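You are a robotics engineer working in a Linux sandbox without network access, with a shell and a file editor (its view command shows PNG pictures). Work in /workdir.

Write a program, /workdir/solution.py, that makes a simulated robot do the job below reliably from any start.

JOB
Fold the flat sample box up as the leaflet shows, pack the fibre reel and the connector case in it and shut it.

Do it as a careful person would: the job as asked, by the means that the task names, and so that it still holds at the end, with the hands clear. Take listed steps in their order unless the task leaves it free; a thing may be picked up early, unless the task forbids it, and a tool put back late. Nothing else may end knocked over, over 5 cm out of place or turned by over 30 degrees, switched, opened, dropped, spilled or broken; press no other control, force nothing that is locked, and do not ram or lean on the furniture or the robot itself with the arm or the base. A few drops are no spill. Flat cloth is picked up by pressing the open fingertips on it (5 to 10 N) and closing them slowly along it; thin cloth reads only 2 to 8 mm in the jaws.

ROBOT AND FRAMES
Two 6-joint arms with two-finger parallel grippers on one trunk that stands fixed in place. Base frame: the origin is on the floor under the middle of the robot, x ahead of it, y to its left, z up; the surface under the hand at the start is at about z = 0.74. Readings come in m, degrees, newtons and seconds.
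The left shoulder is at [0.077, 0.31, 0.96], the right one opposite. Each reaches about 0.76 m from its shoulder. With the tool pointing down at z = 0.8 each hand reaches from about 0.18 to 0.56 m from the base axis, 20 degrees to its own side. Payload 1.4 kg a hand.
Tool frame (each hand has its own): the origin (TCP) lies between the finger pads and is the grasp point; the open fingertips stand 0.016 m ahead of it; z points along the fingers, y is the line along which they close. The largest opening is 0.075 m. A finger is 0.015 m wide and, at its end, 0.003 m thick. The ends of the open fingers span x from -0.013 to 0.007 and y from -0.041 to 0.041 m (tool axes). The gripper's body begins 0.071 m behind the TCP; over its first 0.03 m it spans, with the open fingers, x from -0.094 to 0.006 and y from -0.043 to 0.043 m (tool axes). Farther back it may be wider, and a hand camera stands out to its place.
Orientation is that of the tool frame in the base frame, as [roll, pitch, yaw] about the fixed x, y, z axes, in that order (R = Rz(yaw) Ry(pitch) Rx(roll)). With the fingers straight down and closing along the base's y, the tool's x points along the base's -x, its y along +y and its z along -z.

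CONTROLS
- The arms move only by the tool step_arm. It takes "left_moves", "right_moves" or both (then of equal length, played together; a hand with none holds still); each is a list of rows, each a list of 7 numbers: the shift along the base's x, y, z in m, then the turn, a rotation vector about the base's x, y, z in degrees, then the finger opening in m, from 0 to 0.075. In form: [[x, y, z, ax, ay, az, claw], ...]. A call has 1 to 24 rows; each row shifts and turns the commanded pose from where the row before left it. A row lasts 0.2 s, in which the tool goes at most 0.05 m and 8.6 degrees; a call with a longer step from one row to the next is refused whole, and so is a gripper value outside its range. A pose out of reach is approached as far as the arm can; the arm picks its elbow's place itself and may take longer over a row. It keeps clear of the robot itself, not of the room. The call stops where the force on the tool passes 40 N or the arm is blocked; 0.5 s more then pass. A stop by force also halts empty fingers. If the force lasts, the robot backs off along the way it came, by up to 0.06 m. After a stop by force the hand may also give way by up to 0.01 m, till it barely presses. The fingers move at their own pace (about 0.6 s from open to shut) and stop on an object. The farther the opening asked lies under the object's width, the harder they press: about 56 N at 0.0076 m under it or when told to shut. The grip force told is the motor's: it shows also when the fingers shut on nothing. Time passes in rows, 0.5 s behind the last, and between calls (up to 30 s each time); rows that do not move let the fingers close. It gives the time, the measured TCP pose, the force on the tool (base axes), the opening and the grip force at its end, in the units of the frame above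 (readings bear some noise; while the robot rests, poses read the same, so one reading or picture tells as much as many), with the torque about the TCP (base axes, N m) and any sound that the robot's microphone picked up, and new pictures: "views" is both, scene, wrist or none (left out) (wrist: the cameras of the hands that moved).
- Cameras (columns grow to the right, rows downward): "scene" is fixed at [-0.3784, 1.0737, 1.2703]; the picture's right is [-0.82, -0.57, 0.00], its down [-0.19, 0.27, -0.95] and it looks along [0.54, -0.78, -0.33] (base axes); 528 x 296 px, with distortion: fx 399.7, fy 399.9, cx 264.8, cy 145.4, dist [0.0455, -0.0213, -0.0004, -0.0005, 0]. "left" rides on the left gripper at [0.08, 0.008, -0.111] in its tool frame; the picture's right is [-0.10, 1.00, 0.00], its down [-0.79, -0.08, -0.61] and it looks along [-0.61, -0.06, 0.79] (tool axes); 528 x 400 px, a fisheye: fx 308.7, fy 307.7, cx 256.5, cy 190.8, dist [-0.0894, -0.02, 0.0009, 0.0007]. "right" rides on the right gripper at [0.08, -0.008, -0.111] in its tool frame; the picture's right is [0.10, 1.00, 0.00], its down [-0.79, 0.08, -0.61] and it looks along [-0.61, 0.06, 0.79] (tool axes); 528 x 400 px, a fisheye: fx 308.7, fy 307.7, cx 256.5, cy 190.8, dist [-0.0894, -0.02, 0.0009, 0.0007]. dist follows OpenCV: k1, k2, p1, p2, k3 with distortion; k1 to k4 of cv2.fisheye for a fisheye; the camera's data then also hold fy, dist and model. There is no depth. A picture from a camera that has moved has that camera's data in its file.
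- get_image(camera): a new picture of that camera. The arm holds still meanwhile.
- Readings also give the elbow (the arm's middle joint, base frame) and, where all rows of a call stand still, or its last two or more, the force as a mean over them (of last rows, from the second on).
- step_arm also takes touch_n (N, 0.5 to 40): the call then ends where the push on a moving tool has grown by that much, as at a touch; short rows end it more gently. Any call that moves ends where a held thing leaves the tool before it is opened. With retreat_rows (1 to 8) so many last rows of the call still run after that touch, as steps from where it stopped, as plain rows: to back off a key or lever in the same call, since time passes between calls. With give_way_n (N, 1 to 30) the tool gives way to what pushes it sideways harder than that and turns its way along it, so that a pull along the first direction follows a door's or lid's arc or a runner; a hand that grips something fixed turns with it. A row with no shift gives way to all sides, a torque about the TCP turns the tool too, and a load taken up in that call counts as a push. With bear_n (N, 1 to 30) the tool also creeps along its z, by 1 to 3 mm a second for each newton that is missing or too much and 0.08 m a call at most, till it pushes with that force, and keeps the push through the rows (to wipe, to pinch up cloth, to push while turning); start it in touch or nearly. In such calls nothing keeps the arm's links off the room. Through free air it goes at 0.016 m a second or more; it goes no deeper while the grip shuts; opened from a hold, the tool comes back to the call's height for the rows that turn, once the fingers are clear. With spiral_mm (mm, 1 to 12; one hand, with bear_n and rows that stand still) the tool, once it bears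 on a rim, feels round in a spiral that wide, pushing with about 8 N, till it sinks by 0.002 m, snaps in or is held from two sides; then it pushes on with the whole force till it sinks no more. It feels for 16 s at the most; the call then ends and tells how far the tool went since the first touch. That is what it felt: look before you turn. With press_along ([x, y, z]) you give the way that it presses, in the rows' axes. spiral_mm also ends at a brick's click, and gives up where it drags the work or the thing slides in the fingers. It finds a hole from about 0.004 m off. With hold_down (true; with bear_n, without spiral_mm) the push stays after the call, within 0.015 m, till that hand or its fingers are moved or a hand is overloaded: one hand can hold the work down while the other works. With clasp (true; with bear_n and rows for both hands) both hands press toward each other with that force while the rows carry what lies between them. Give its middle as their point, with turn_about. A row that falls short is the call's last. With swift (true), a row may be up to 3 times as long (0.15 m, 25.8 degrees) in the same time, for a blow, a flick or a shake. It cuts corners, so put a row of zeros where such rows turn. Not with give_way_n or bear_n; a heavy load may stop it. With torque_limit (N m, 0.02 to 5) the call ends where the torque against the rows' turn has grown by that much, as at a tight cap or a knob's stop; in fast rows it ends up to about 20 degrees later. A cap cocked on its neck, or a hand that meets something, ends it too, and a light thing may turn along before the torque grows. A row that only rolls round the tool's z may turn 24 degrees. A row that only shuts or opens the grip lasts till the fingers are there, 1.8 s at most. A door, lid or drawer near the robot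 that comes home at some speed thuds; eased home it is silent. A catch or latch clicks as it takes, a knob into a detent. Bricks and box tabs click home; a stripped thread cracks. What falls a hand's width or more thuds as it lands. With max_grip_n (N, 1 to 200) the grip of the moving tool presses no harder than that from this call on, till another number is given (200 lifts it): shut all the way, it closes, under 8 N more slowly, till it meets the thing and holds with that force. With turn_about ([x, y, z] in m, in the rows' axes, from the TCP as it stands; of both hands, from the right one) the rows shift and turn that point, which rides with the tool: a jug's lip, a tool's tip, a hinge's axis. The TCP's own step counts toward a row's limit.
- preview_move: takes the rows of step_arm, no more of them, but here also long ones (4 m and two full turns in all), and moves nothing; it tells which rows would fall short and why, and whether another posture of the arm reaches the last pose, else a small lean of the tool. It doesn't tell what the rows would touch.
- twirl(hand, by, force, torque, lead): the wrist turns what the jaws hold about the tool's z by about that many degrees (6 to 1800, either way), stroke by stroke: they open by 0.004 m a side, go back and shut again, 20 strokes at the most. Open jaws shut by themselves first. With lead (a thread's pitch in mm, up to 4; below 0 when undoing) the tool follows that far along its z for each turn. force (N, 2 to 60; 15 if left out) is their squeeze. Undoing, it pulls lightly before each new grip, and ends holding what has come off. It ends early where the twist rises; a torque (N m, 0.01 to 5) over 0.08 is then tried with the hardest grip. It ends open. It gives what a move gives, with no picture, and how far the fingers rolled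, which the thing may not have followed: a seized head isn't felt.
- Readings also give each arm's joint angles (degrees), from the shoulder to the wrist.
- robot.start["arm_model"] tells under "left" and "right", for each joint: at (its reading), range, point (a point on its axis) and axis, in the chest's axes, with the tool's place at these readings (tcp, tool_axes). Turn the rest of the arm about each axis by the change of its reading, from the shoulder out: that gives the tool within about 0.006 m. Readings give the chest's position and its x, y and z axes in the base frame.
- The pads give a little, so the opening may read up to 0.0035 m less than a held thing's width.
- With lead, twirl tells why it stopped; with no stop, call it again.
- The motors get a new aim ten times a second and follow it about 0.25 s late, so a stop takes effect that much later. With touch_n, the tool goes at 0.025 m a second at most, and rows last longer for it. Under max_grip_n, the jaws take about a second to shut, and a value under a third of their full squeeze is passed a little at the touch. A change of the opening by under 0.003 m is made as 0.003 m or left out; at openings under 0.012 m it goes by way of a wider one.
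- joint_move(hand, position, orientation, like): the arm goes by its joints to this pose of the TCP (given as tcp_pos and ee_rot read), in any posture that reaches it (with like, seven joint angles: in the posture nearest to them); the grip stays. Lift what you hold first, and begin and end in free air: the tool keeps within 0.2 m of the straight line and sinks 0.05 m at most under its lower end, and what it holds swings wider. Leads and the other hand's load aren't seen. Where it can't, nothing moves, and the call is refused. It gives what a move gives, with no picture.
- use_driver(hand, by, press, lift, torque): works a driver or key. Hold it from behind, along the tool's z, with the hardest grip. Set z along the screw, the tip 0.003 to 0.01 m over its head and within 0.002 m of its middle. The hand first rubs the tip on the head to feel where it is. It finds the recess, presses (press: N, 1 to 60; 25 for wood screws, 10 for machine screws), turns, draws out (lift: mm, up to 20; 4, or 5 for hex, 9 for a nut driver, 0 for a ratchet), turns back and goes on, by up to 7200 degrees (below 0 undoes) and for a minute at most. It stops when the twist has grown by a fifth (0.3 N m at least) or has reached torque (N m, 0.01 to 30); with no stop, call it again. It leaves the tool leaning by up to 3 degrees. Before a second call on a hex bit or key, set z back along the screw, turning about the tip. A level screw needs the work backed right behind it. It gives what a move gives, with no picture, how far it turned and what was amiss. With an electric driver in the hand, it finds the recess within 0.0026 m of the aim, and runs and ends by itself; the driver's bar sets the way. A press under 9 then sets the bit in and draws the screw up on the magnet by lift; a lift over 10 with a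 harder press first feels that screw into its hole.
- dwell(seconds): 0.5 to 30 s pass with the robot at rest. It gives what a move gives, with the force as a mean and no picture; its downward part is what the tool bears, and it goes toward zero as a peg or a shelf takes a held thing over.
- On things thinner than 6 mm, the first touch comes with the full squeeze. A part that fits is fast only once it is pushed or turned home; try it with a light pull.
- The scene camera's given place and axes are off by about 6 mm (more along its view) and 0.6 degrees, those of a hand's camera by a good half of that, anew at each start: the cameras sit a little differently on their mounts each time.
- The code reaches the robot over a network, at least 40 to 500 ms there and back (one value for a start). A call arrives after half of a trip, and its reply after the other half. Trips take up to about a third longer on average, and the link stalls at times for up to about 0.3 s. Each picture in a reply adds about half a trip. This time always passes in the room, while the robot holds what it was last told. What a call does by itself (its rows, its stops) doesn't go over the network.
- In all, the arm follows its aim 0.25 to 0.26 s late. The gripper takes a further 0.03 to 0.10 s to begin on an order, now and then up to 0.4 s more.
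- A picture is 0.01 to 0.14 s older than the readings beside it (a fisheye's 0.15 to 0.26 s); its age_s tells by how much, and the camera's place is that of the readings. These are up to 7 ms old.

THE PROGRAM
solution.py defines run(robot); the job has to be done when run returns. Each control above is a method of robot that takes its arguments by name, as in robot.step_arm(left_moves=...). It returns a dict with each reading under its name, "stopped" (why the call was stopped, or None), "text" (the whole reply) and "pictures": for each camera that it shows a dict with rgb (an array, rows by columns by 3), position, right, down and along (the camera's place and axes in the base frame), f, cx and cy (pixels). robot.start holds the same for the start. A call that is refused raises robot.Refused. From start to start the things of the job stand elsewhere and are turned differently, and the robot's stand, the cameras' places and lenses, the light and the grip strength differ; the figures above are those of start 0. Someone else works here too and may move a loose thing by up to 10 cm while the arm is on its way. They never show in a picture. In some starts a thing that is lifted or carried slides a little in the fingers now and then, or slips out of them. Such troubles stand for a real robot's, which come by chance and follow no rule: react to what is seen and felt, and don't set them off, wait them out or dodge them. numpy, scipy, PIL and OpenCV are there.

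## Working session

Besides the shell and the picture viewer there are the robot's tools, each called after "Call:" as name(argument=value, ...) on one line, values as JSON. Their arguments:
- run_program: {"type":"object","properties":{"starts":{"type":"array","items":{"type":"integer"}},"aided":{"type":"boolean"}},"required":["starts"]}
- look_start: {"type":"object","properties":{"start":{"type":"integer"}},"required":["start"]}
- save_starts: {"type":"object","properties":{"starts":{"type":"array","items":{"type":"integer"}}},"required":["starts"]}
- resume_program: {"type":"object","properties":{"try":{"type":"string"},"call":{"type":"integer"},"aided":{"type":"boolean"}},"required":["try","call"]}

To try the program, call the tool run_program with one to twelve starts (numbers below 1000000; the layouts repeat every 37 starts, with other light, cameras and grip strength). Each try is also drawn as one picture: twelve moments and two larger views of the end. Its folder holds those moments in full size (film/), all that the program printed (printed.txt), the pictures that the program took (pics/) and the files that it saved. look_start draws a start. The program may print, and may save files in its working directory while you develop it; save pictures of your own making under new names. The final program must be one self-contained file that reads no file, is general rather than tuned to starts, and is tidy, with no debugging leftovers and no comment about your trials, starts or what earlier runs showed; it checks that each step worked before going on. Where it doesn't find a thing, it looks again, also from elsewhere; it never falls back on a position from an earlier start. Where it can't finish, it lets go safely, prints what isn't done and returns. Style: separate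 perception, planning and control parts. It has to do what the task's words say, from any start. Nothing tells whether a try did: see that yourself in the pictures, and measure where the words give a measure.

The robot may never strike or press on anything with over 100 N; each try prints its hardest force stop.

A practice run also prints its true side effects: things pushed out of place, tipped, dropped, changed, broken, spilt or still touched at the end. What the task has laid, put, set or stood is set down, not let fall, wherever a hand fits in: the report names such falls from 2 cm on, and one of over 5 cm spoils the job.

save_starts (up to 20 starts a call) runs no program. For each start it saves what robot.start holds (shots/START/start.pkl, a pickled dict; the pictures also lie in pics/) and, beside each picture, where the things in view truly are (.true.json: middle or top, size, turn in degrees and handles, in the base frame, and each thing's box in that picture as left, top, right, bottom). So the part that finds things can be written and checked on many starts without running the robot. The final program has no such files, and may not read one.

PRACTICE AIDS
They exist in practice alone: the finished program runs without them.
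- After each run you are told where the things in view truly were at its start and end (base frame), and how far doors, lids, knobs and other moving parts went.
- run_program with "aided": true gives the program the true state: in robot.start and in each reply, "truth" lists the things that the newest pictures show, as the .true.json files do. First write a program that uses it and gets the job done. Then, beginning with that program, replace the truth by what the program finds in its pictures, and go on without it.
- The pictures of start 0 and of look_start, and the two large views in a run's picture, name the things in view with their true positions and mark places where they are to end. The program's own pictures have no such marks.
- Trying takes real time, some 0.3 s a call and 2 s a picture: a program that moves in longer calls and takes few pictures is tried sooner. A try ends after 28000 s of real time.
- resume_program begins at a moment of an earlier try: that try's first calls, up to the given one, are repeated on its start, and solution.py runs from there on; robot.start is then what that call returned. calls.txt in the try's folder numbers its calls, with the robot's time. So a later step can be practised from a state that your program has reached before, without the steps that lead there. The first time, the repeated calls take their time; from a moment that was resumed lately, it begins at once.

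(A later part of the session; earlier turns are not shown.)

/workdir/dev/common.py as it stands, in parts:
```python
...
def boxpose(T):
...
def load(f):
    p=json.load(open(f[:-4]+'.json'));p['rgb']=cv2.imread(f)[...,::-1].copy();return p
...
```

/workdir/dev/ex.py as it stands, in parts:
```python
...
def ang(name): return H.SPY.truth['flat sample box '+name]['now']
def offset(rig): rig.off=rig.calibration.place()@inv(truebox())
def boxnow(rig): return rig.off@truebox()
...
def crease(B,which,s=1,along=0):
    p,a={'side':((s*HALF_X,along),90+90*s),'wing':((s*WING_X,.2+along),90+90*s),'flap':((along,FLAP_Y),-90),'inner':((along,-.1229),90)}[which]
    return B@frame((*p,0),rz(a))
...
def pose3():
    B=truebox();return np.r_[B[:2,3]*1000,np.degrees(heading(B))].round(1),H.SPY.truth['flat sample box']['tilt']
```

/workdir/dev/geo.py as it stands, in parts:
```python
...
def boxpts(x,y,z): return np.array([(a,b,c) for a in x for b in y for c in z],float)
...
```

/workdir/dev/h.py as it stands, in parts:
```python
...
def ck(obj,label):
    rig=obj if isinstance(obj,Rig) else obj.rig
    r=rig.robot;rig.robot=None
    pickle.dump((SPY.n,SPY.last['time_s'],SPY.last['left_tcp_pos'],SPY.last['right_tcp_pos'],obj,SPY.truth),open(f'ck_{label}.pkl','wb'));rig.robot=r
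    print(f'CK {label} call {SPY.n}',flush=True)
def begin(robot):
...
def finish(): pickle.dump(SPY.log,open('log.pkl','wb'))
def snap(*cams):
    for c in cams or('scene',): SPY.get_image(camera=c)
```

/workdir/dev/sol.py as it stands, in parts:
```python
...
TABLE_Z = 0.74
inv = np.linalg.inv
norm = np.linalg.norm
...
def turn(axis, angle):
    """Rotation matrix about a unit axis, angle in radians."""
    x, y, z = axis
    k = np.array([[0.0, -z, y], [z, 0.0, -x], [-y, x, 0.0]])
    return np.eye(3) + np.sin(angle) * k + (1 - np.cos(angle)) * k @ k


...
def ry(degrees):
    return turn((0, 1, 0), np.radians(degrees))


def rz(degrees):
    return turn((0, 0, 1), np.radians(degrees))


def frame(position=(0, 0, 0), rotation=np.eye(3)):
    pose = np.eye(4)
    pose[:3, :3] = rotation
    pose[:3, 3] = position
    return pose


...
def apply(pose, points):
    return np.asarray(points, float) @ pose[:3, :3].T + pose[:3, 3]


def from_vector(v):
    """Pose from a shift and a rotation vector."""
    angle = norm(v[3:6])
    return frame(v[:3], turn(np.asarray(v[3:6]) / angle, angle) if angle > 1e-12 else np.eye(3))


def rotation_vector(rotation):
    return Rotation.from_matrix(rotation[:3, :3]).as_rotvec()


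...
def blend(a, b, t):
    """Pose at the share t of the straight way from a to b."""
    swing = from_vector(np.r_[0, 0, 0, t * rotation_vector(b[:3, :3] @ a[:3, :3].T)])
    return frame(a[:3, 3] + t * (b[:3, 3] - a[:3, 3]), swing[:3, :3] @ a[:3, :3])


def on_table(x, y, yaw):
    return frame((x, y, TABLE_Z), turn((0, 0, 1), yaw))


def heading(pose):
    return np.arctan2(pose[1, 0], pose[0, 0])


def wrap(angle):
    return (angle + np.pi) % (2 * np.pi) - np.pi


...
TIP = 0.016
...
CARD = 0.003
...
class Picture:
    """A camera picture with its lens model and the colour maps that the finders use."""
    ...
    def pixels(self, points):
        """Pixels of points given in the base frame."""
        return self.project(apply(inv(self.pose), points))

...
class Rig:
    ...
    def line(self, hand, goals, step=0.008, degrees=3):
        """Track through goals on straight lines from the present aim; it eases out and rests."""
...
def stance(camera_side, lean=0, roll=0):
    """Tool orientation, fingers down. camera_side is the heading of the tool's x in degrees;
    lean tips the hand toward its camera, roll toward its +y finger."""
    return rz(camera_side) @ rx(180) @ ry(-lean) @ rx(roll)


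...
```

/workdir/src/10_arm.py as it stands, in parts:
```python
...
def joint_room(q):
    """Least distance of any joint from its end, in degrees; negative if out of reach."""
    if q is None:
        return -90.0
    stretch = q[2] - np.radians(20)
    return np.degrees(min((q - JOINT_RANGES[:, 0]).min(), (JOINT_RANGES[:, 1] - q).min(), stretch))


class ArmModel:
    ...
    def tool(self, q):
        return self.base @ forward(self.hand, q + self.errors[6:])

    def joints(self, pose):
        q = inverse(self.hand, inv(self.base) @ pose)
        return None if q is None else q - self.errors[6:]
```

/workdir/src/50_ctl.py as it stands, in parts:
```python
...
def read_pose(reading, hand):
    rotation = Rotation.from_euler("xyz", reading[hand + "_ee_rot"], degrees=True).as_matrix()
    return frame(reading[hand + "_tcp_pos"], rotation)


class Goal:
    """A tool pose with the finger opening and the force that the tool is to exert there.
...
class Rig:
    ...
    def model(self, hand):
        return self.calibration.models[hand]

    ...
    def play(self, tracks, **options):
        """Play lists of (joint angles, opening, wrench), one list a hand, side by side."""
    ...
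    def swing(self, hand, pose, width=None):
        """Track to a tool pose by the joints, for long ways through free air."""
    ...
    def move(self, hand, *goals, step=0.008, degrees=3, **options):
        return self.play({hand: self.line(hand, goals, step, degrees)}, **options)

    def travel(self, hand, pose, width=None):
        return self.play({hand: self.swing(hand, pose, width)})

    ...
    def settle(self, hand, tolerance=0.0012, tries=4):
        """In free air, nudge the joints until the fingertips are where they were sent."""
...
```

View /workdir/start0/pics/000_scene.png

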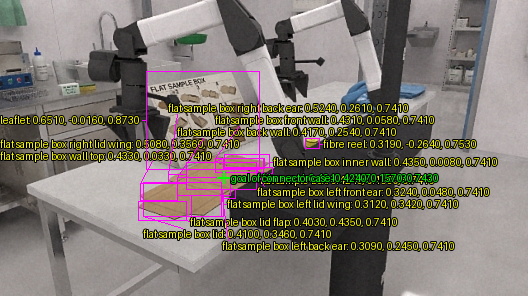

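```bash
cd /workdir; cat dev/common.py; cd dev; python3 - <<'E'
import json,glob,numpy as np
from common import *
for s in range(37):
    T={}
    for f in glob.glob(f'../shots/{s}/**/*.true.json',recursive=True):
        d=json.load(open(f))
        for t in (d if isinstance(d,list) else d.get('things',d.get('truth'))): T[t['name']]=t
    if s==0: print(T['leaflet'],T['fibre reel'],T['flat sample box'],[k for k in T])
    B=boxpose(T);L=T.get('leaflet',{})
    g=lambda n:np.round(T[n]['centre'][:2],2).tolist() if n in T else None
    print(s,B[:2,3].round(2),round(np.degrees(np.arctan2(B[1,0],B[0,0]))),'leaf',g('leaflet'),round(L.get('yaw',0)),'reel',g('fibre reel'),'case',g('connector case'))
E
```

```text
import json,pickle,glob,numpy as np,cv2
from scipy.spatial.transform import Rotation as Rot
from scipy.optimize import least_squares
def truth(s):
    T={}
    for c in ['scene','left','right']:
        for t in json.load(open(f'/workdir/shots/{s}/pics/000_{c}.true.json'))['things']: T[t['name']]=t
    return T
def boxpose(T):
    b=T['flat sample box']; c=np.array(b['centre']); c[2]=0.74
    a=np.radians(b['yaw'])
    num=0j
    for n,xy in (('lid flap',(0,.2799)),('lid',(0,.1912)),('inner wall',(0,-.1476)),('back wall',(0,.0983)),('front wall',(0,-.0983)),('left side',(-.108,0)),('right side',(.108,0))):
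        if 'flat sample box '+n in T:
            d=np.array(T['flat sample box '+n]['centre'])-c; num+=complex(d[0],d[1])*complex(xy[0],-xy[1])
    if abs(num)>0:a=np.angle(num)
    M=np.eye(4);M[:3,:3]=Rot.from_euler('z',a).as_matrix();M[:3,3]=c
    return M
def campose(p):
    R=np.array([p['right'],p['down'],p['along']]).T
    u,_,v=np.linalg.svd(R);M=np.eye(4);M[:3,:3]=u@v;M[:3,3]=p['position'];return M
def proj(p,Pc):
    Pc=np.asarray(Pc,float);k=p['dist']
    if p['model']=='fisheye':
        r=np.hypot(Pc[...,0],Pc[...,1])+1e-12;t=np.arctan2(r,Pc[...,2]);t2=t*t
        s=t*(1+t2*(k[0]+t2*(k[1]+t2*(k[2]+t2*k[3]))))/r
        x,y=Pc[...,0]*s,Pc[...,1]*s
    else:
        a,b=Pc[...,0]/Pc[...,2],Pc[...,1]/Pc[...,2];r2=a*a+b*b;s=1+r2*(k[0]+r2*(k[1]+r2*k[4]))
        x=a*s+2*k[2]*a*b+k[3]*(r2+2*a*a);y=b*s+k[2]*(r2+2*b*b)+2*k[3]*a*b
    return np.stack([p['f']*x+p['cx'],p['fy']*y+p['cy']],-1)
def tr(M,P): return np.asarray(P)@M[:3,:3].T+M[:3,3]
inv=np.linalg.inv
def se3(v):
    M=np.eye(4);M[:3,:3]=Rot.from_rotvec(v[3:]).as_matrix();M[:3,3]=v[:3];return M
def rectify(p,Mcb,res=0.0005,X=(-.15,.15),Y=(-.19,.32),z=.003):
    xs=np.arange(X[0],X[1],res);ys=np.arange(Y[0],Y[1],res)
    P=np.stack([*np.meshgrid(xs,ys,indexing='ij'),np.full((len(xs),len(ys)),z)],-1)
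    uv=proj(p,tr(Mcb,P)).astype(np.float32)
    return cv2.remap(p['rgb'],uv[...,0],uv[...,1],cv2.INTER_CUBIC)
def load(f):
    p=json.load(open(f[:-4]+'.json'));p['rgb']=cv2.imread(f)[...,::-1].copy();return p
def save(f,im): cv2.imwrite(f,np.ascontiguousarray(im[...,::-1]))
def grid(ims,n):
    ims=list(ims)
    while len(ims)%n: ims.append(ims[0]*0)
    return np.vstack([np.hstack(ims[i:i+n]) for i in range(0,len(ims),n)])
def unproj(p,uv):
    uv=np.asarray(uv,float);x=(uv[...,0]-p['cx'])/p['f'];y=(uv[...,1]-p['cy'])/p['fy'];k=p['dist']
    if p['model']=='fisheye':
        d=np.hypot(x,y)+1e-12;t=d.copy()
        for _ in range(12):t2=t*t;t=d/(1+t2*(k[0]+t2*(k[1]+t2*(k[2]+t2*k[3]))))
        return np.stack([x/d*np.sin(t),y/d*np.sin(t),np.cos(t)],-1)
    q=cv2.undistortPoints(np.stack([x,y],-1).reshape(-1,1,2),np.eye(3),np.array(k,float)).reshape(uv.shape)
    v=np.concatenate([q,np.ones(uv.shape[:-1]+(1,))],-1);return v/np.linalg.norm(v,axis=-1,keepdims=True)
{'name': 'leaflet', 'centre': [0.651, -0.016, 0.873], 'size': [0.42, 0.193, 0.265], 'yaw': -94.0, 'tilt': 0, 'foot_top_z': [0.74, 1.005], 'box': [-43, 212, 136, 422]} {'name': 'fibre reel', 'centre': [0.319, -0.264, 0.753], 'size': [0.054, 0.054, 0.026], 'yaw': 81.0, 'tilt': 0, 'foot_top_z': [0.74, 0.766]} {'name': 'flat sample box', 'centre': [0.424, 0.156, 0.741], 'size': [0.173, 0.153, 0.003], 'yaw': 4.0, 'tilt': 0, 'foot_top_z': [0.74, 0.743], 'box': [-15, 85, 91, 215]} ['flat sample box', 'fibre reel', 'flat sample box inside', 'connector case', 'flat sample box lid flap', 'flat sample box left lid wing', 'flat sample box lid', 'flat sample box right lid wing', 'flat sample box inner wall', 'flat sample box left front ear', 'flat sample box wall top', 'flat sample box back wall', 'flat sample box left back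 ear', 'flat sample box front wall', 'flat sample box right back ear', 'leaflet']
0 [0.42 0.16] 4 leaf [0.65, -0.02] -94 reel [0.32, -0.26] case [0.45, -0.26]
1 [0.43 0.07] -3 leaf None 0 reel [0.48, -0.14] case [0.46, -0.25]
2 [0.38 0.11] -11 leaf None 0 reel [0.32, -0.18] case [0.57, -0.26]
3 [0.35 0.07] 168 leaf None 0 reel [0.34, -0.32] case [0.42, -0.29]
4 [0.47 0.18] -160 leaf None 0 reel [0.54, -0.36] case [0.54, -0.17]
5 [0.51 0.14] 16 leaf None 0 reel [0.38, -0.12] case [0.48, -0.22]
6 [0.42 0.29] -171 leaf None 0 reel [0.38, -0.27] case [0.35, -0.13]
7 [0.38 0.24] 13 leaf None 0 reel [0.39, -0.21] case [0.42, -0.04]
8 [0.47 0.07] 24 leaf None 0 reel [0.59, -0.23] case [0.38, -0.29]
9 [0.51 0.18] 168 leaf None 0 reel [0.6, -0.16] case [0.4, -0.23]
10 [0.51 0.27] 142 leaf None 0 reel [0.47, -0.06] case [0.49, -0.18]
11 [0.42 0.16] 161 leaf None 0 reel [0.4, -0.22] case [0.55, -0.15]
12 [0.42 0.02] 152 leaf None 0 reel [0.49, -0.4] case [0.5, -0.3]
13 [0.39 0.14] -164 leaf None 0 reel [0.43, -0.35] case [0.43, -0.24]
14 [0.5  0.24] -156 leaf None 0 reel [0.53, -0.12] case [0.71, -0.16]
15 [0.37 0.23] -32 leaf None 0 reel [0.24, -0.31] case [0.5, -0.28]
16 [0.41 0.13] 31 leaf None 0 reel [0.39, -0.1] case [0.34, -0.22]
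17 [0.47 0.13] -21 leaf None 0 reel [0.36, -0.12] case [0.49, -0.22]
18 [0.4  0.05] 11 leaf None 0 reel [0.58, -0.19] case [0.4, -0.18]
19 [0.48 0.02] -39 leaf None 0 reel [0.38, -0.16] case [0.48, -0.21]
20 [0.45 0.18] 132 leaf None 0 reel [0.46, -0.15] case [0.57, -0.25]
21 [0.51 0.23] 23 leaf None 0 reel [0.62, 0.01] case [0.52, -0.22]
22 [0.48 0.09] 3 leaf None 0 reel [0.49, -0.15] case [0.42, -0.37]
23 [0.43 0.2 ] 8 leaf None 0 reel [0.35, -0.16] case [0.52, -0.16]
24 [0.34 0.26] 170 leaf None 0 reel [0.24, -0.12] case [0.46, -0.14]
25 [0.41 0.15] -173 leaf None 0 reel [0.46, -0.24] case [0.7, -0.12]
26 [0.43 0.16] -18 leaf None 0 reel [0.51, -0.08] case [0.36, -0.26]
27 [0.49 0.12] 164 leaf None 0 reel [0.54, -0.22] case [0.45, -0.26]
28 [0.36 0.31] -162 leaf None 0 reel [0.37, -0.07] case [0.49, -0.21]
29 [0.49 0.23] -167 leaf None 0 reel [0.62, -0.11] case [0.4, -0.23]
30 [0.42 0.35] -178 leaf None 0 reel [0.36, -0.07] case [0.35, -0.15]
31 [0.42 0.21] 139 leaf None 0 reel [0.42, -0.1] case [0.54, -0.19]
32 [0.5 0.1] -15 leaf None 0 reel [0.4, -0.16] case [0.53, -0.12]
33 [0.49 0.22] 166 leaf None 0 reel [0.29, -0.11] case [0.38, -0.11]
34 [0.41 0.32] -163 leaf None 0 reel [0.37, -0.03] case [0.53, -0.05]
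35 [0.5 0.1] 39 leaf None 0 reel [0.42, -0.28] case [0.5, -0.16]
36 [0.47 0.29] -22 leaf None 0 reel [0.54, 0.03] case [0.46, -0.09]
```

```bash
cd /workdir; python3 - <<'E'
import pickle,numpy as np,cv2
ims=[]
for s in (1,2,3,5,8,13,17,21,30):
    d=pickle.load(open(f'shots/{s}/start.pkl','rb'));im=np.asarray(d['pictures']['scene']['rgb'])[:,:,::-1];im=(255*(im/255.)**.7).astype(np.uint8);cv2.putText(im,str(s),(3,14),0,.5,(0,0,255),1);ims.append(im)
cv2.imwrite('/tmp/v.png',np.vstack([np.hstack(ims[i:i+3]) for i in (0,3,6)]))
E
```

```text
(no output)
```

View /tmp/v.png

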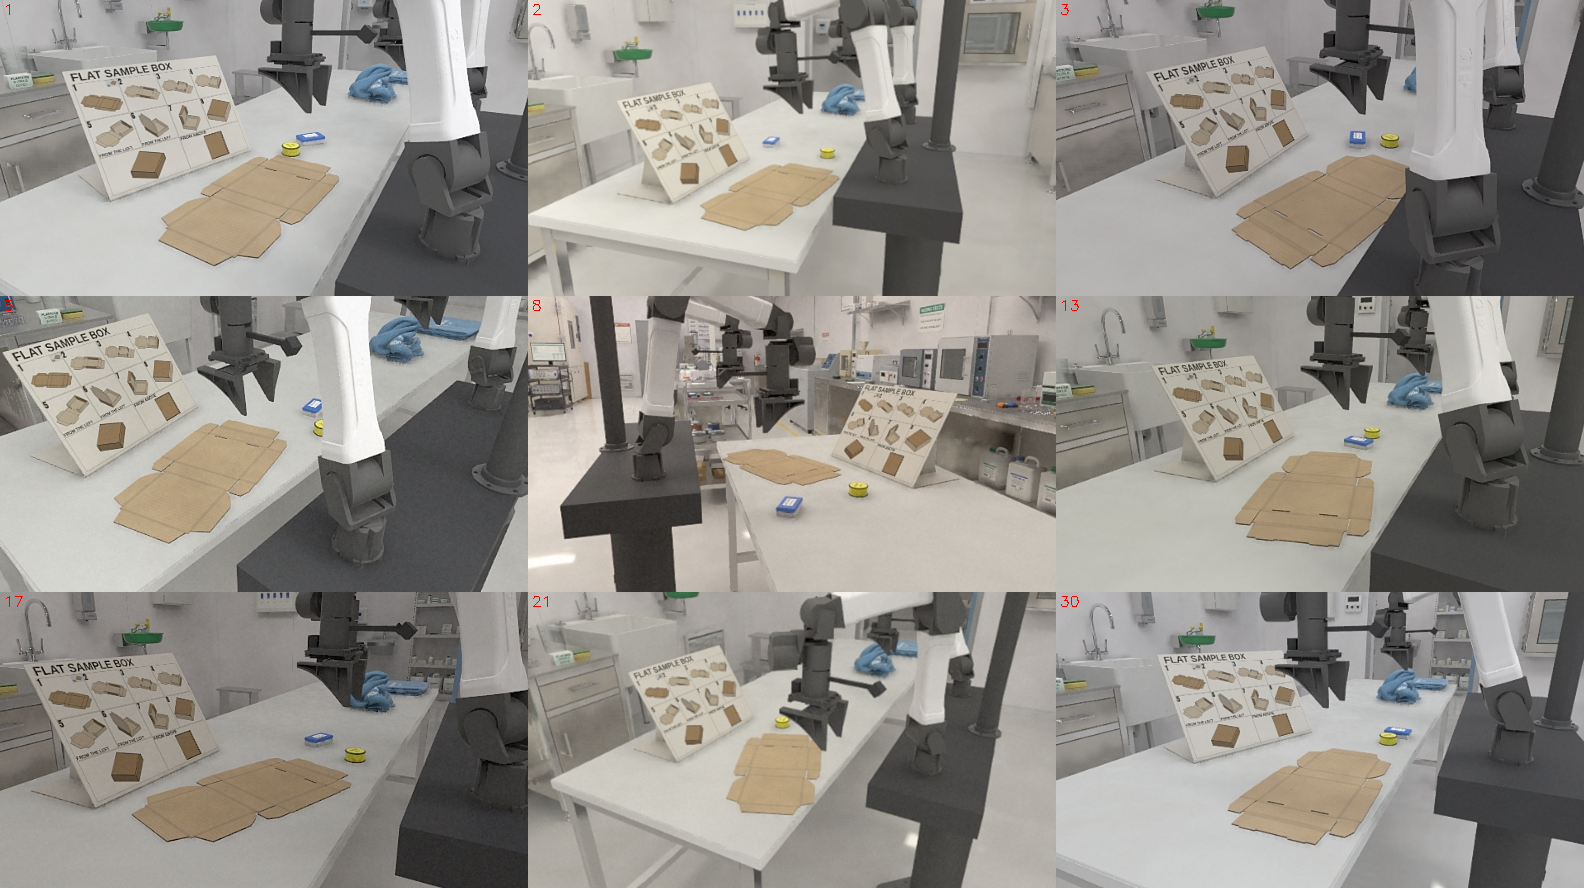

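```bash
cd /workdir/dev; python3 - <<'E'
import pickle,numpy as np,cv2
from sol import *
from geo import boxpts
from scipy.optimize import least_squares
P={s:Picture(pickle.load(open(f'../shots/{s}/start.pkl','rb'))['pictures']['scene']) for s in (2,8,21,30)}
# slab: x0,x1,Y,z0,z1
obs=[(8,(0,-1,1),(33,205)),(8,(1,-1,1),(174,194)),(8,(1,-1,0),(174,228)),(8,(0,-1,0),(35,241)),(2,(1,1,1),(304,196)),(2,(0,1,1),(435,210)),(2,(0,1,0),(431,243)),(2,(1,1,0),(305,229)),(21,(1,1,1),(338,179)),(21,(1,1,0),(338,213))]
def f(v): return np.concatenate([P[s].pixels(np.array([v[i],v[2]*j,v[3+k]]))-uv for s,(i,j,k),uv in obs])
r=least_squares(f,[-.15,.13,.42,.81,.89]);print(r.x,r.fun.round(1))
ims=[]
for s,p in P.items():
    im=(255*(p.rgb[:,:,::-1]/255.)**.6).astype(np.uint8);im=cv2.resize(im,None,fx=1.5,fy=1.5)
    v=r.x
    for pts,c in((boxpts(v[:2],(-v[2],v[2]),v[3:]),(0,0,255)),(boxpts((-.10,.05),(-.08,.08),(.5,v[3])),(0,255,0))):
        for i in range(8):
            for j in range(i):
                if (pts[i]!=pts[j]).sum()==1: cv2.line(im,*[tuple((p.pixels(q)*1.5).astype(int).tolist()) for q in(pts[i],pts[j])],c,1)
    ims.append(im)
cv2.imwrite('/tmp/v.png',np.vstack([np.hstack(ims[:2]),np.hstack(ims[2:])]))
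E
```

```text
[-0.08636451  0.16171988  0.43461318  0.78900621  0.86215889] [ 0.6 -1.1  1.6 -2.6  3.3 -2.   3.5  0.5  0.2 -3.4  2.3 -0.5  1.8  2.3
 -1.7 -3.7  4.2 10.2  1.6  2.9]
```

View /tmp/v.png

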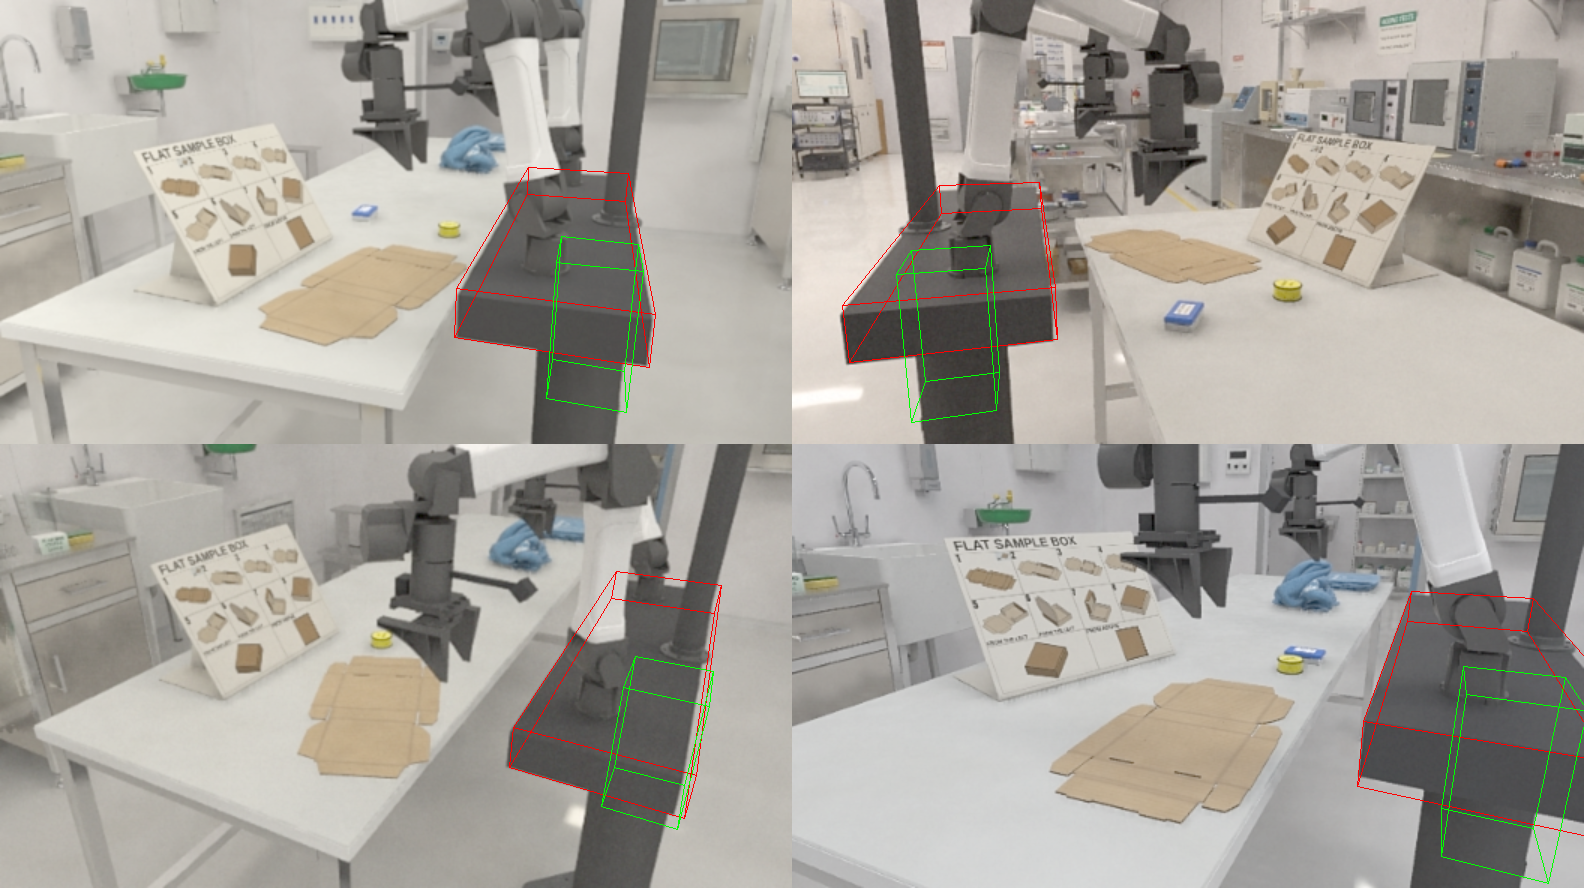

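```bash
cd /workdir
cat > dev/e2.py <<'E'
from ex import *
from geo import arm_parts,gap
SH={'left':np.array([.06,.3]),'right':np.array([.06,-.3])}
def tilted(direction,angle,cam):
    return turn(rz(direction)@(0,1,0),np.radians(angle))@stance(cam)
def corner(R,w=0):
    c=np.array([(x,y*(w/2+.003),TIP) for x in(-.005,.007) for y in(-1,1)]);z=(c@R.T)[:,2];k=np.exp(-(z-z.min())/.0004);return k@c/k.sum()
def put(p,R,k): return frame(np.asarray(p)-R@k,R)
def best_hold(rig,h,pts,want=25,dirs=None):
    s=1 if h=='left' else -1;best=None
    for d in dirs or(100,115,130,145):
        for a in(15,25,35,45):
            for cam in range(0,360,45):
                R=tilted(s*d,a,s*d+cam);k=corner(R)
                if cam in(0,45,315) and a>25: continue
                m=min(joint_room(rig.model(h).joints(put(p,R,k))) for p in pts)
                sc=min(m,22)-.2*abs(a-want)-.05*abs(d-110)-2*(cam%90>0)-3*(cam in(135,180,225))
                if best is None or sc>best[0]: best=sc,R,(d,a,cam,round(m))
    return best[1],best[2]
def follow(rig,G,**o): return rig.play({h:[(rig.joints(h,g.pose),rig.servos[h].width if g.width is None else g.width,g.wrench) for g in gs] for h,gs in G.items()},**o)
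def where(rig,h,k): return apply(rig.tool(h),k)
UP=np.array([0,0,1.])
def home(rig,*hands): rig.play({h:rig.swing(h,frame((.32,.36*(1 if h=='left' else -1),.92),stance(180))) for h in hands})
def drag(rig,B,B1,spots,press=8,mu=.35):
    n=int(max(norm(apply(B1,(*p,0))-apply(B,(*p,0))) for p in spots.values())/.008+np.degrees(abs(wrap(heading(B1)-heading(B))))/8)+3
    P={h:[apply(blend(B,B1,t),(*p,CARD)) for t in np.linspace(0,1,n)] for h,p in spots.items()};R={};k={}
    for h in P: R[h],i=best_hold(rig,h,P[h][::n//3]+P[h][-1:]);k[h]=corner(R[h]);print(h,i,end=' ')
    G=lambda h,p,F=(0,0,0):Goal(put(p,R[h],k[h]),0.002,F,k[h])
    rig.play({h:rig.swing(h,G(h,P[h][0]+.05*UP).pose,.002) for h in P})
    rig.play({h:rig.line(h,[G(h,P[h][0]),G(h,P[h][0],-press*UP)]) for h in P})
    got={h:where(rig,h,k[h]) for h in P};loc={h:apply(inv(B),got[h]) for h in P};print('landed',[((got[h]-P[h][0])*1000).round(0) for h in P])
    T={}
    for h in P:
        p=np.array([apply(blend(B,B1,t),(*loc[h][:2],CARD)) for t in np.linspace(0,1,n)]);v=np.gradient(p,axis=0);v/=norm(v,axis=1,keepdims=True)+.001
        T[h]=[G(h,a,press*(mu*b-UP)) for a,b in zip(p,v)];T[h]+=T[h][-1:]*2+[G(h,p[-1],-press*UP)]
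    follow(rig,T)
    got={h:where(rig,h,k[h]) for h in P};print('missed',[((got[h]-apply(B1,loc[h]))*1000).round(0) for h in P],'slip',[((apply(inv(boxnow(rig)),got[h])-loc[h])*1000).round(0) for h in P])
    rig.play({h:rig.line(h,[G(h,np.r_[got[h][:2],TABLE_Z+.003]),G(h,got[h]+.06*UP)]) for h in P});print(pose3())
class Hold:
    def __init__(s,rig,h,p,press=16,**o):
        s.rig,s.h,s.press=rig,h,press;s.R,i=best_hold(rig,h,[p],**o);s.k=corner(s.R);s.p=p;print('hold',h,i)
        rig.travel(h,put(p+.07*UP,s.R,s.k),.002);rig.move(h,put(p+.004*UP,s.R,s.k),Goal(put(p,s.R,s.k)),s.goal());s.p=np.r_[s.at()[:2],p[2]];s.p0=s.at()
    def at(s): return where(s.rig,s.h,s.k)
    def goal(s,F=np.zeros(3)): return Goal(put(s.p,s.R,s.k),.002,F*(1,1,0)-s.press*UP,s.k)
    def off(s): s.rig.move(s.h,Goal(put(s.p,s.R,s.k)),Goal(put(s.p+.08*UP,s.R,s.k)))
class Sweep:
    def __init__(s,rig,h,C,L,name,p=-35,cam=None,lean=0,w=.024,M=.15):
        s.rig,s.h,s.C,s.L,s.name,s.p,s.w,s.M=rig,h,C,L,name,p,w,M
        def room(cam):
            s.R=ry(p)@stance(cam,lean);s.k=np.array([.001,-np.sign(cam)*w/2,TIP]);return min(joint_room(rig.model(h).joints(s.goal(s.tip(t,.008)).pose)) for t in(0,60,120,170))
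        if cam is None: cam=max((90,-90),key=room)
        print('sweep',name,cam,round(room(cam)))
    def goal(s,p,F=(0,0)): return Goal(s.C@put((p[0],0,p[1]),s.R,s.k),s.w,s.C[:3,:3]@(F[0],0,F[1]),s.k)
    def tip(s,th,d):
        t,p=np.radians([th,-s.p]);out=np.array([-np.cos(t),np.sin(t)]);under=np.array([-np.sin(t),-np.cos(t)]);e=np.array([0,CARD/2])+s.L*out+CARD/2*under
        if d<=0: return e+d*under
        if th<90+s.p: return e+d*np.array([np.sin(p),-np.cos(p)])
        return e-d*out+max(0,-.003*np.sin(t+p))*under
    def force(s,th,d,pre):
        t=np.radians(th);Ft=s.M/(s.L-d*(th>90+s.p))*np.interp(th,(0,10,180),(.5,.85,1.2));return Ft*np.array([np.sin(t),np.cos(t)])+pre*np.array([np.cos(t),-np.sin(t)])
    def at(s): return apply(inv(s.C),where(s.rig,s.h,s.k))[::2]
    def note(s,hold,l=''):
        a=s.at();names=s.name if isinstance(s.name,list) else[s.name]
        return f"{l}:{'+'.join(f'{ang(n):.0f}' for n in names)}({np.degrees(np.arctan2(a[1]-CARD/2,-a[0])):.0f},{norm(a-(0,CARD/2))*1000:.0f}) h{((hold.at()-hold.p0)@s.C[:3,0])*1000:.0f}"
    def both(s,hold,pts):
        return follow(s.rig,{s.h:[s.goal(p,F) for p,F in pts],hold.h:[hold.goal(-s.C[:3,0]*F[0]*.7) for p,F in pts]})
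    def come(s):
        s.rig.travel(s.h,s.goal((-s.L-.02,.06)).pose,s.w)
    def pin(s,hold,top=40,pre=8,da=2.5,per=4):
        rig,h=s.rig,s.h;z=.003*np.sin(np.radians(-s.p))
        rig.move(h,s.goal((-s.L-.005,.008)));rig.settle(h,.0015,3)
        rig.move(h,s.goal((-s.L-.004,z)),s.goal((-s.L-.004,z-.001),(0,-3)),step=.003);o=[f'land {(s.at()*1000).round(1)}']
        s.both(hold,[((-s.L-.003+.001*i,z-.001),(pre*(i+1)/4,-2)) for i in range(4)]+[((-s.L,z-.001),(pre,-2))]*2);o+=[f'pre {(s.at()*1000).round(1)}',s.note(hold)]
        ths=np.arange(0,top+.1,da)
        for i in range(0,len(ths),per):
            s.both(hold,[(s.tip(t,-z),s.force(t,0,pre)) for t in ths[i:i+per]]);o.append(s.note(hold,f'{ths[i:i+per][-1]:.0f}'))
        s.both(hold,[(s.tip(top,-z),s.force(top,0,pre*.5)*.7),(s.tip(top*.8,-z),(0,0)),(s.tip(top*.6,-z)-(.004,0),(0,0)),((-s.L-.01,.012),(0,0))])
        print('pin',*o,s.note(hold,'rest'))
    def wedge(s,hold,th0,th1,d=.011,pre=1,da=6,per=4,wait=0):
        rig,h=s.rig,s.h;z=.003*np.sin(np.radians(-s.p))+.001;o=[]
        e=s.tip(th0,0);d=min(d,(e[1]-z)/np.cos(np.radians(s.p))+.002);p=s.tip(th0,d);p[1]=max(z,p[1]-.003)
        rig.move(h,s.goal((e[0]-.008,p[1])),step=.005);rig.settle(h,.0015,2);rig.move(h,s.goal(p),step=.004);o.append(f'd={d*1000:.0f} '+s.note(hold))
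        ths=np.linspace(th0,th1,int((th1-th0)/da)+1)
        for i in range(0,len(ths),per):
            s.both(hold,[(s.tip(t,d),s.force(t,d,pre)*min(1,(t-th0+2)/12)) for t in ths[i:i+per]]);o.append(s.note(hold,f'{ths[i:i+per][-1]:.0f}'))
        if wait: rig.robot.dwell(seconds=wait);o.append(s.note(hold,'waited'))
        back=np.linspace(th1,max(10,th1*.62-25),8)
        s.both(hold,[(s.tip(t,d),s.force(t,d,0)*max(0,1-i/4)) for i,t in enumerate(back)]);o.append(s.note(hold,'back'))
        rig.move(h,s.goal((-s.L-.008,.03)));print('wedge',*o,s.note(hold,'rest'))
E
cat > solution.py <<'E'
import sys; sys.path.insert(0,'/workdir/dev')
from e2 import *
def run(robot):
    spy,rig,label=begin(robot)
    try:
        offset(rig)
        drag(rig,boxnow(rig),on_table(.41,.0,np.radians(5)),{'left':(0,.2),'right':(0,-.02)});snap()
        ck(rig,'dragged')
        B=boxnow(rig);H_=Hold(rig,'right',apply(B,(0,.16,CARD)),want=35)
        S=Sweep(rig,'left',crease(boxnow(rig),'flap'),.035,'lid flap');S.come();snap()
        for i in range(3):
            S.C=crease(boxnow(rig),'flap');S.pin(H_)
            if ang('lid flap')>10: break
        for th in(90,120,150,178):
            S.C=crease(boxnow(rig),'flap');S.wedge(H_,ang('lid flap'),th);print(pose3())
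        snap('scene','left','right');ck(rig,'flap')
    finally: finish()
E
```

```text
(no output)
```

Call:
resume_program(try="010_start1", call=47, aided=true)

```text
start 1: the program crashed; ended at 190 s after 57 calls; force stops 0; side effects: sample box lid is still touched; picture: runs/030_start1/film.png
truly, at the start (base frame, m): flat sample box middle [0.434, 0.067, 0.741], turned -3.0 degrees; fibre reel middle [0.481, -0.137, 0.753], turned -35.0 degrees; flat sample box inside top [0.435, 0.068, 0.743], turned -3.0 degrees; connector case middle [0.465, -0.249, 0.752], turned 51.0 degrees; flat sample box left side middle [0.326, 0.072, 0.741], turned to 0.0 degrees (shut 90.0, open 0.0); flat sample box left back ear middle [0.332, 0.17, 0.741], turned to 0.0 degrees (shut 90.0, open 0.0); flat sample box back wall middle [0.44, 0.165, 0.741], turned to -0.0 degrees (shut 90.0, open 0.0); flat sample box left front ear middle [0.321, -0.028, 0.741], turned to -0.0 degrees (shut 90.0, open 0.0); flat sample box left lid wing middle [0.347, 0.266, 0.741], turned to 0.0 degrees (shut 90.0, open 0.0); flat sample box front wall middle [0.429, -0.032, 0.741], turned to -0.0 degrees (shut 90.0, open 0.0); flat sample box lid middle [0.445, 0.258, 0.741], turned to 0.0 degrees (shut 90.0, open 0.0); flat sample box wall top middle [0.428, -0.056, 0.741], turned to -0.0 degrees (shut 90.0, open 0.0); flat sample box inner wall middle [0.427, -0.081, 0.741], turned to 0.0 degrees (shut 90.0, open 0.0); flat sample box right side middle [0.542, 0.061, 0.741], turned to 0.0 degrees (shut 90.0, open 0.0); flat sample box right back ear middle [0.547, 0.158, 0.741], turned to 0.0 degrees (shut 90.0, open 0.0); flat sample box lid flap middle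 [0.449, 0.346, 0.741], turned to 0.0 degrees (shut 90.0, open 0.0)
truly, at the end (base frame, m): flat sample box middle [0.425, 0.021, 0.742], turned 2.0 degrees; fibre reel middle [0.481, -0.183, 0.753], turned -34.0 degrees; flat sample box inside top [0.424, 0.023, 0.743], turned 2.0 degrees; connector case middle [0.464, -0.254, 0.752], turned 52.0 degrees; flat sample box lid flap middle [0.416, 0.301, 0.741], turned to -0.0 degrees (shut 90.0, open 0.0); flat sample box lid middle [0.419, 0.212, 0.741], turned to 0.1 degrees (shut 90.0, open 0.0); flat sample box back wall middle [0.421, 0.119, 0.742], turned to -0.1 degrees (shut 90.0, open 0.0); flat sample box left lid wing middle [0.32, 0.212, 0.742], turned to 0.1 degrees (shut 90.0, open 0.0); flat sample box left back ear middle [0.314, 0.115, 0.742], turned to 0.0 degrees (shut 90.0, open 0.0); flat sample box right lid wing middle [0.517, 0.218, 0.742], turned to 0.1 degrees (shut 90.0, open 0.0); flat sample box right back ear middle [0.529, 0.122, 0.742], turned to 0.0 degrees (shut 90.0, open 0.0); flat sample box left side middle [0.316, 0.018, 0.742], turned to 0.0 degrees (shut 90.0, open 0.0); flat sample box right side middle [0.533, 0.024, 0.742], turned to 0.0 degrees (shut 90.0, open 0.0); flat sample box front wall middle [0.428, -0.077, 0.742], turned to 0.0 degrees (shut 90.0, open 0.0); flat sample box left front ear middle [0.32, -0.082, 0.742], turned to 0.0 degrees (shut 90.0, open 0.0); flat sample box wall top middle [0.428, -0.102, 0.742], turned to 0.0 degrees (shut 90.0, open 0.0)
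truly, parts that move: flat sample box left side turns from 90 (shut) to 0 (open) degrees: 0 at the start, 0 to 0 on the way, 0 at the end; flat sample box left back ear turns from 90 (shut) to 0 (open) degrees: 0 at the start, 0 to 0 on the way, 0 at the end; flat sample box back wall turns from 90 (shut) to 0 (open) degrees: -0 at the start, -0.1 to -0 on the way, -0.1 at the end; flat sample box left front ear turns from 90 (shut) to 0 (open) degrees: -0 at the start, -0 to -0 on the way, 0 at the end; flat sample box left lid wing turns from 90 (shut) to 0 (open) degrees: 0 at the start, 0 to 0.1 on the way, 0.1 at the end; flat sample box front wall turns from 90 (shut) to 0 (open) degrees: -0 at the start, -0 to 0.1 on the way, 0 at the end; flat sample box lid turns from 90 (shut) to 0 (open) degrees: 0 at the start, 0 to 0.1 on the way, 0.1 at the end; flat sample box wall top turns from 90 (shut) to 0 (open) degrees: -0 at the start, -0 to -0 on the way, 0 at the end
resumed 010_start1/ck_cal.pkl
left (115, 25, 0, 51) right (115, 25, 0, 62) landed [array([-3., -2.,  1.]), array([-5., -3., -1.])]
missed [array([ 3., 10.,  1.]), array([-6.,  3.,  1.])] slip [array([-9., -8.,  1.]), array([ -1., -14.,   1.])]
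(array([419. ,  13. ,   0.2]), 0)
CK dragged call 53
hold right (115, 35, 270, 45)
  !! 55 None ['right row 10 (row 10: the arm would meet the other arm; short by 0.017 m and 2.0 degrees)']
sweep lid flap -90 43
  !! 67 stopped in row 4 (right hand): the arm was blocked (hand on something outside); the commanded pose is now the measured one []
pin land [-38.4   4.7] pre [-36.1   6. ] :0(7,36) h3 8:0(8,36) h3 18:0(113,27) h-7 28:0(116,30) h-11 38:0(114,33) h-11 40:0(114,33) h-11 rest:0(16,46) h-11
  !! 77 stopped in row 4 (right hand): the arm was blocked (hand on something outside); the commanded pose is now the measured one []
pin land [-41.2   5.2] pre [-33.6   6.6] :0(9,34) h-9 8:1(11,33) h-9 18:4(18,32) h-8 28:8(22,31) h-7 38:11(27,31) h-6 40:12(28,31) h-6 rest:0(12,49) h-5
  !! 89 stopped in row 4 (right hand): the arm was blocked (hand on something outside); the commanded pose is now the measured one []
pin land [-39.5   5.3] pre [-32.6   6.7] :0(9,33) h-3 8:0(10,32) h-3 18:-0(119,28) h-3 28:-0(118,32) h-3 38:-0(115,35) h-3 40:-0(116,35) h-3 rest:0(11,46) h-4
  !! 94 stopped in row 6 (right hand): the arm was blocked (hand on something outside); the commanded pose is now the measured one []
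  !! 98 stopped in row 8 (right hand): the arm was blocked (hand on something outside); the commanded pose is now the measured one []
wedge d=-1 :0(6,39) h-5 18:0(58,23) h0 42:0(79,30) h0 66:0(105,38) h-0 90:0(120,41) h-0 back:0(22,34) h-0 rest:0(30,48) h-1
(array([425. ,  21. ,   1.8]), 0)
  !! 104 stopped in row 6 (right hand): the arm was blocked (hand on something outside); the commanded pose is now the measured one []
too many
```

```bash
cd /workdir; cat dev/lg.py; python3 - <<'E'
import pickle,numpy as np,sys
sys.path.insert(0,'dev');from sol import *
np.set_printoptions(suppress=True,linewidth=200,precision=3)
L=pickle.load(open('runs/030_start1/log.pkl','rb'))
for n,name,kw,r,sv in L:
    if 53<n<69 and name=='step_arm':
        print(n,[k[0] for k in kw],len(list(kw.values())[0]),r['time_s'],r['left_tcp_pos'],r['left_force'],r['right_tcp_pos'],r['right_ee_rot'],r['right_force'],r['stopped'])
print([x for x in L if x[0]==67][0][3]['text'])
E
python3 dev/v.py 30 -2 scene n=2 w=792
```

```text
import sys,glob,pickle
L=pickle.load(open(glob.glob(f'/workdir/runs/{int(sys.argv[1]):03d}_*')[0]+'/log.pkl','rb'));h=sys.argv[2]
for n,name,kw,r,s in L:
    if int(sys.argv[3])<=n<=int(sys.argv[4]): print(n,name,r.get('time_s'),*[r.get(h+k) for k in('_tcp_pos','_ee_rot','_force','_moment','_width','_grip_force')])
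54 ['r'] 21 108.0 [0.4116, 0.2094, 0.826] [2.3, 3.7, -4.1] [0.4062, 0.1714, 0.837] [143.5, 1.9, 156.7] [-9.2, -12.1, 2.7] None
55 ['r'] 16 110.6 [0.41, 0.2023, 0.8269] [0.6, 0.7, -4.4] [0.4095, 0.1782, 0.7809] [141.8, 1.6, 156.0] [1.1, -0.3, 3.2] None
56 ['l'] 15 114.2 [0.4186, 0.3353, 0.8165] [-7.4, -4.0, 0.9] [0.4089, 0.1781, 0.7803] [141.9, 1.6, 156.0] [0.5, -0.6, 2.8] None
58 ['l'] 10 117.0 [0.419, 0.3163, 0.7637] [-0.1, 1.8, 2.9] [0.4087, 0.178, 0.7797] [141.9, 1.6, 156.0] [0.5, -0.9, 3.4] None
59 ['l'] 3 118.2 [0.4177, 0.3176, 0.7621] [1.3, -0.4, 1.7] [0.4085, 0.178, 0.7795] [142.0, 1.6, 156.0] [1.0, 0.5, 3.2] None
60 ['l'] 6 120.0 [0.4189, 0.3151, 0.7597] [-3.6, 0.6, 10.6] [0.4082, 0.1781, 0.7793] [142.0, 1.6, 156.0] [0.4, -0.7, 3.3] None
61 ['l', 'r'] 9 122.4 [0.4186, 0.3113, 0.7622] [5.2, 13.1, 2.4] [0.4039, 0.1766, 0.7619] [145.8, 1.1, 156.6] [-5.6, -15.2, 26.5] None
62 ['l', 'r'] 4 123.8 [0.4185, 0.3105, 0.7632] [2.4, 10.8, -3.6] [0.4039, 0.1769, 0.762] [145.7, 1.1, 156.7] [-3.0, -11.4, 27.0] None
63 ['l', 'r'] 4 125.2 [0.41, 0.2691, 0.7836] [5.4, 2.3, -2.5] [0.4065, 0.1865, 0.7626] [142.9, 1.5, 157.2] [-1.2, -9.3, 20.2] None
64 ['l', 'r'] 4 126.6 [0.407, 0.2665, 0.7852] [6.5, 2.6, -3.5] [0.4072, 0.1893, 0.7627] [142.2, 1.8, 157.3] [-0.3, -8.5, 21.2] None
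65 ['l', 'r'] 4 128.0 [0.4072, 0.2658, 0.7878] [6.2, 2.4, -4.1] [0.4072, 0.1897, 0.7628] [142.1, 1.8, 157.4] [0.4, -6.7, 20.2] None
66 ['l', 'r'] 1 128.8 [0.4072, 0.2657, 0.7878] [6.8, 2.5, -3.3] [0.4071, 0.1901, 0.7629] [142.0, 1.9, 157.4] [0.7, -6.4, 20.3] None
67 ['l', 'r'] 4 130.7 [0.4174, 0.3221, 0.77] [0.1, -0.4, 0.1] [0.4119, 0.1892, 0.7684] [141.2, 2.1, 157.1] [-0.2, -2.2, 3.4] stopped in row 4 (right hand): the arm was blocked (hand on something outside); the commanded pose is now the measured one
68 ['l'] 5 132.3 [0.4207, 0.3374, 0.7642] [-7.4, -4.3, 2.9] [0.4119, 0.1896, 0.7694] [141.1, 2.0, 157.1] [-0.5, -2.4, 1.3] None
time_s: 130.7
left_tcp_pos: [0.4174, 0.3221, 0.77]
left_ee_rot: [-144.3, 3.9, 179.2]
left_force: [0.1, -0.4, 0.1]
left_moment: [0.0, 0.0, -0.02]
left_width: 0.0242
left_grip_force: 0.0
left_joint angles: [-16.8, 49.4, 0.0, 91.2, 48.1, 55.0, -21.6]
left_elbow: [0.2711, 0.3638, 1.132]
right_tcp_pos: [0.4119, 0.1892, 0.7684]
right_ee_rot: [141.2, 2.1, 157.1]
right_force: [-0.2, -2.2, 3.4]
right_moment: [-0.15, -0.02, -0.04]
right_width: 0.0018
right_grip_force: 0.0
right_joint angles: [47.4, 61.2, 0.0, 73.2, 8.0, 79.4, 73.2]
right_elbow: [0.2301, -0.115, 1.0869]
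left joints allow a turn about the tool's z of: [100.0, -140.0]
right joints allow a turn about the tool's z of: [40.0, -190.0]
chest position: [-0.0002, -0.0, 0.96]
chest axes: [[1.0, 0.0, 0.0001], [0.0, 1.0, 0.0001], [-0.0001, -0.0001, 1.0]]
stops so far: 1
stopped in row 4 (right hand): the arm was blocked (hand on something outside); the commanded pose is now the measured one
2 (444, 1584, 3)
```

View /tmp/v.png

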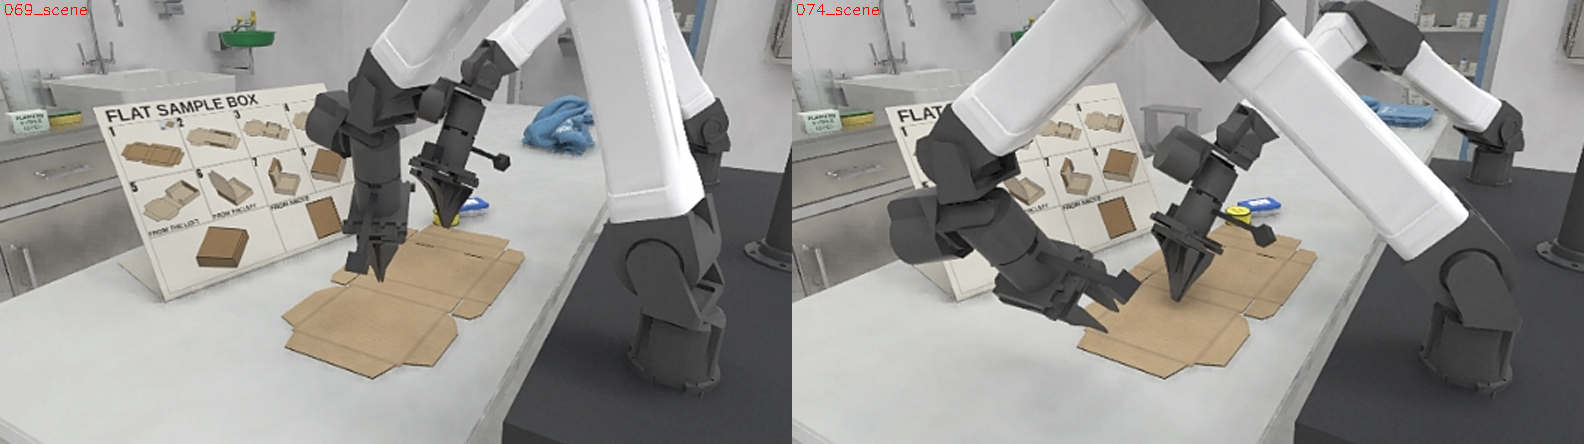

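```bash
cd /workdir; python3 - <<'E'
import pickle,numpy as np,sys
sys.path.insert(0,'dev');from sol import *
np.set_printoptions(suppress=True,linewidth=200,precision=3)
L=pickle.load(open('runs/030_start1/log.pkl','rb'))
C=None
for n,name,kw,r,sv in L:
    if name!='step_arm': continue
    if C is not None and 'right_moves' in kw:
        M=read_pose(r,'right');o=[]
        for m in kw['right_moves']:
            C=frame(C[:3,3]+m[:3],from_vector(np.r_[0,0,0,np.radians(m[3:6])])[:3,:3]@C[:3,:3])
            o.append(f"{norm(C[:3,3]-P[:3,3])*1000:.0f}/{np.degrees(norm(rotation_vector(C@inv(P)))):.0f}")
        if n<95: print(n,*o,r['stopped'] and r['stopped'][:20])
    P=read_pose(r,'right')
    if r['stopped']: C=P
E
```

```text
71 46/7 90/15 135/22 127/20 118/18 110/17 110/17 110/17 None
72 102/17 102/17 101/17 101/16 None
73 100/16 100/16 99/16 99/16 None
74 98/16 98/16 98/16 98/16 None
75 98/15 98/15 98/16 98/16 None
76 98/15 None
77 117/19 134/23 134/23 134/23 stopped in row 4 (ri
83 45/8 89/15 133/23 125/21 116/19 108/18 108/18 108/18 None
84 100/16 100/16 99/16 99/16 None
85 98/16 98/16 98/15 97/15 None
86 97/15 97/15 97/15 97/15 None
87 97/15 97/15 97/15 98/15 None
88 98/15 None
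89 117/19 134/23 134/23 134/23 stopped in row 4 (ri
94 48/8 96/16 144/24 141/24 137/23 135/23 stopped in row 6 (ri
```

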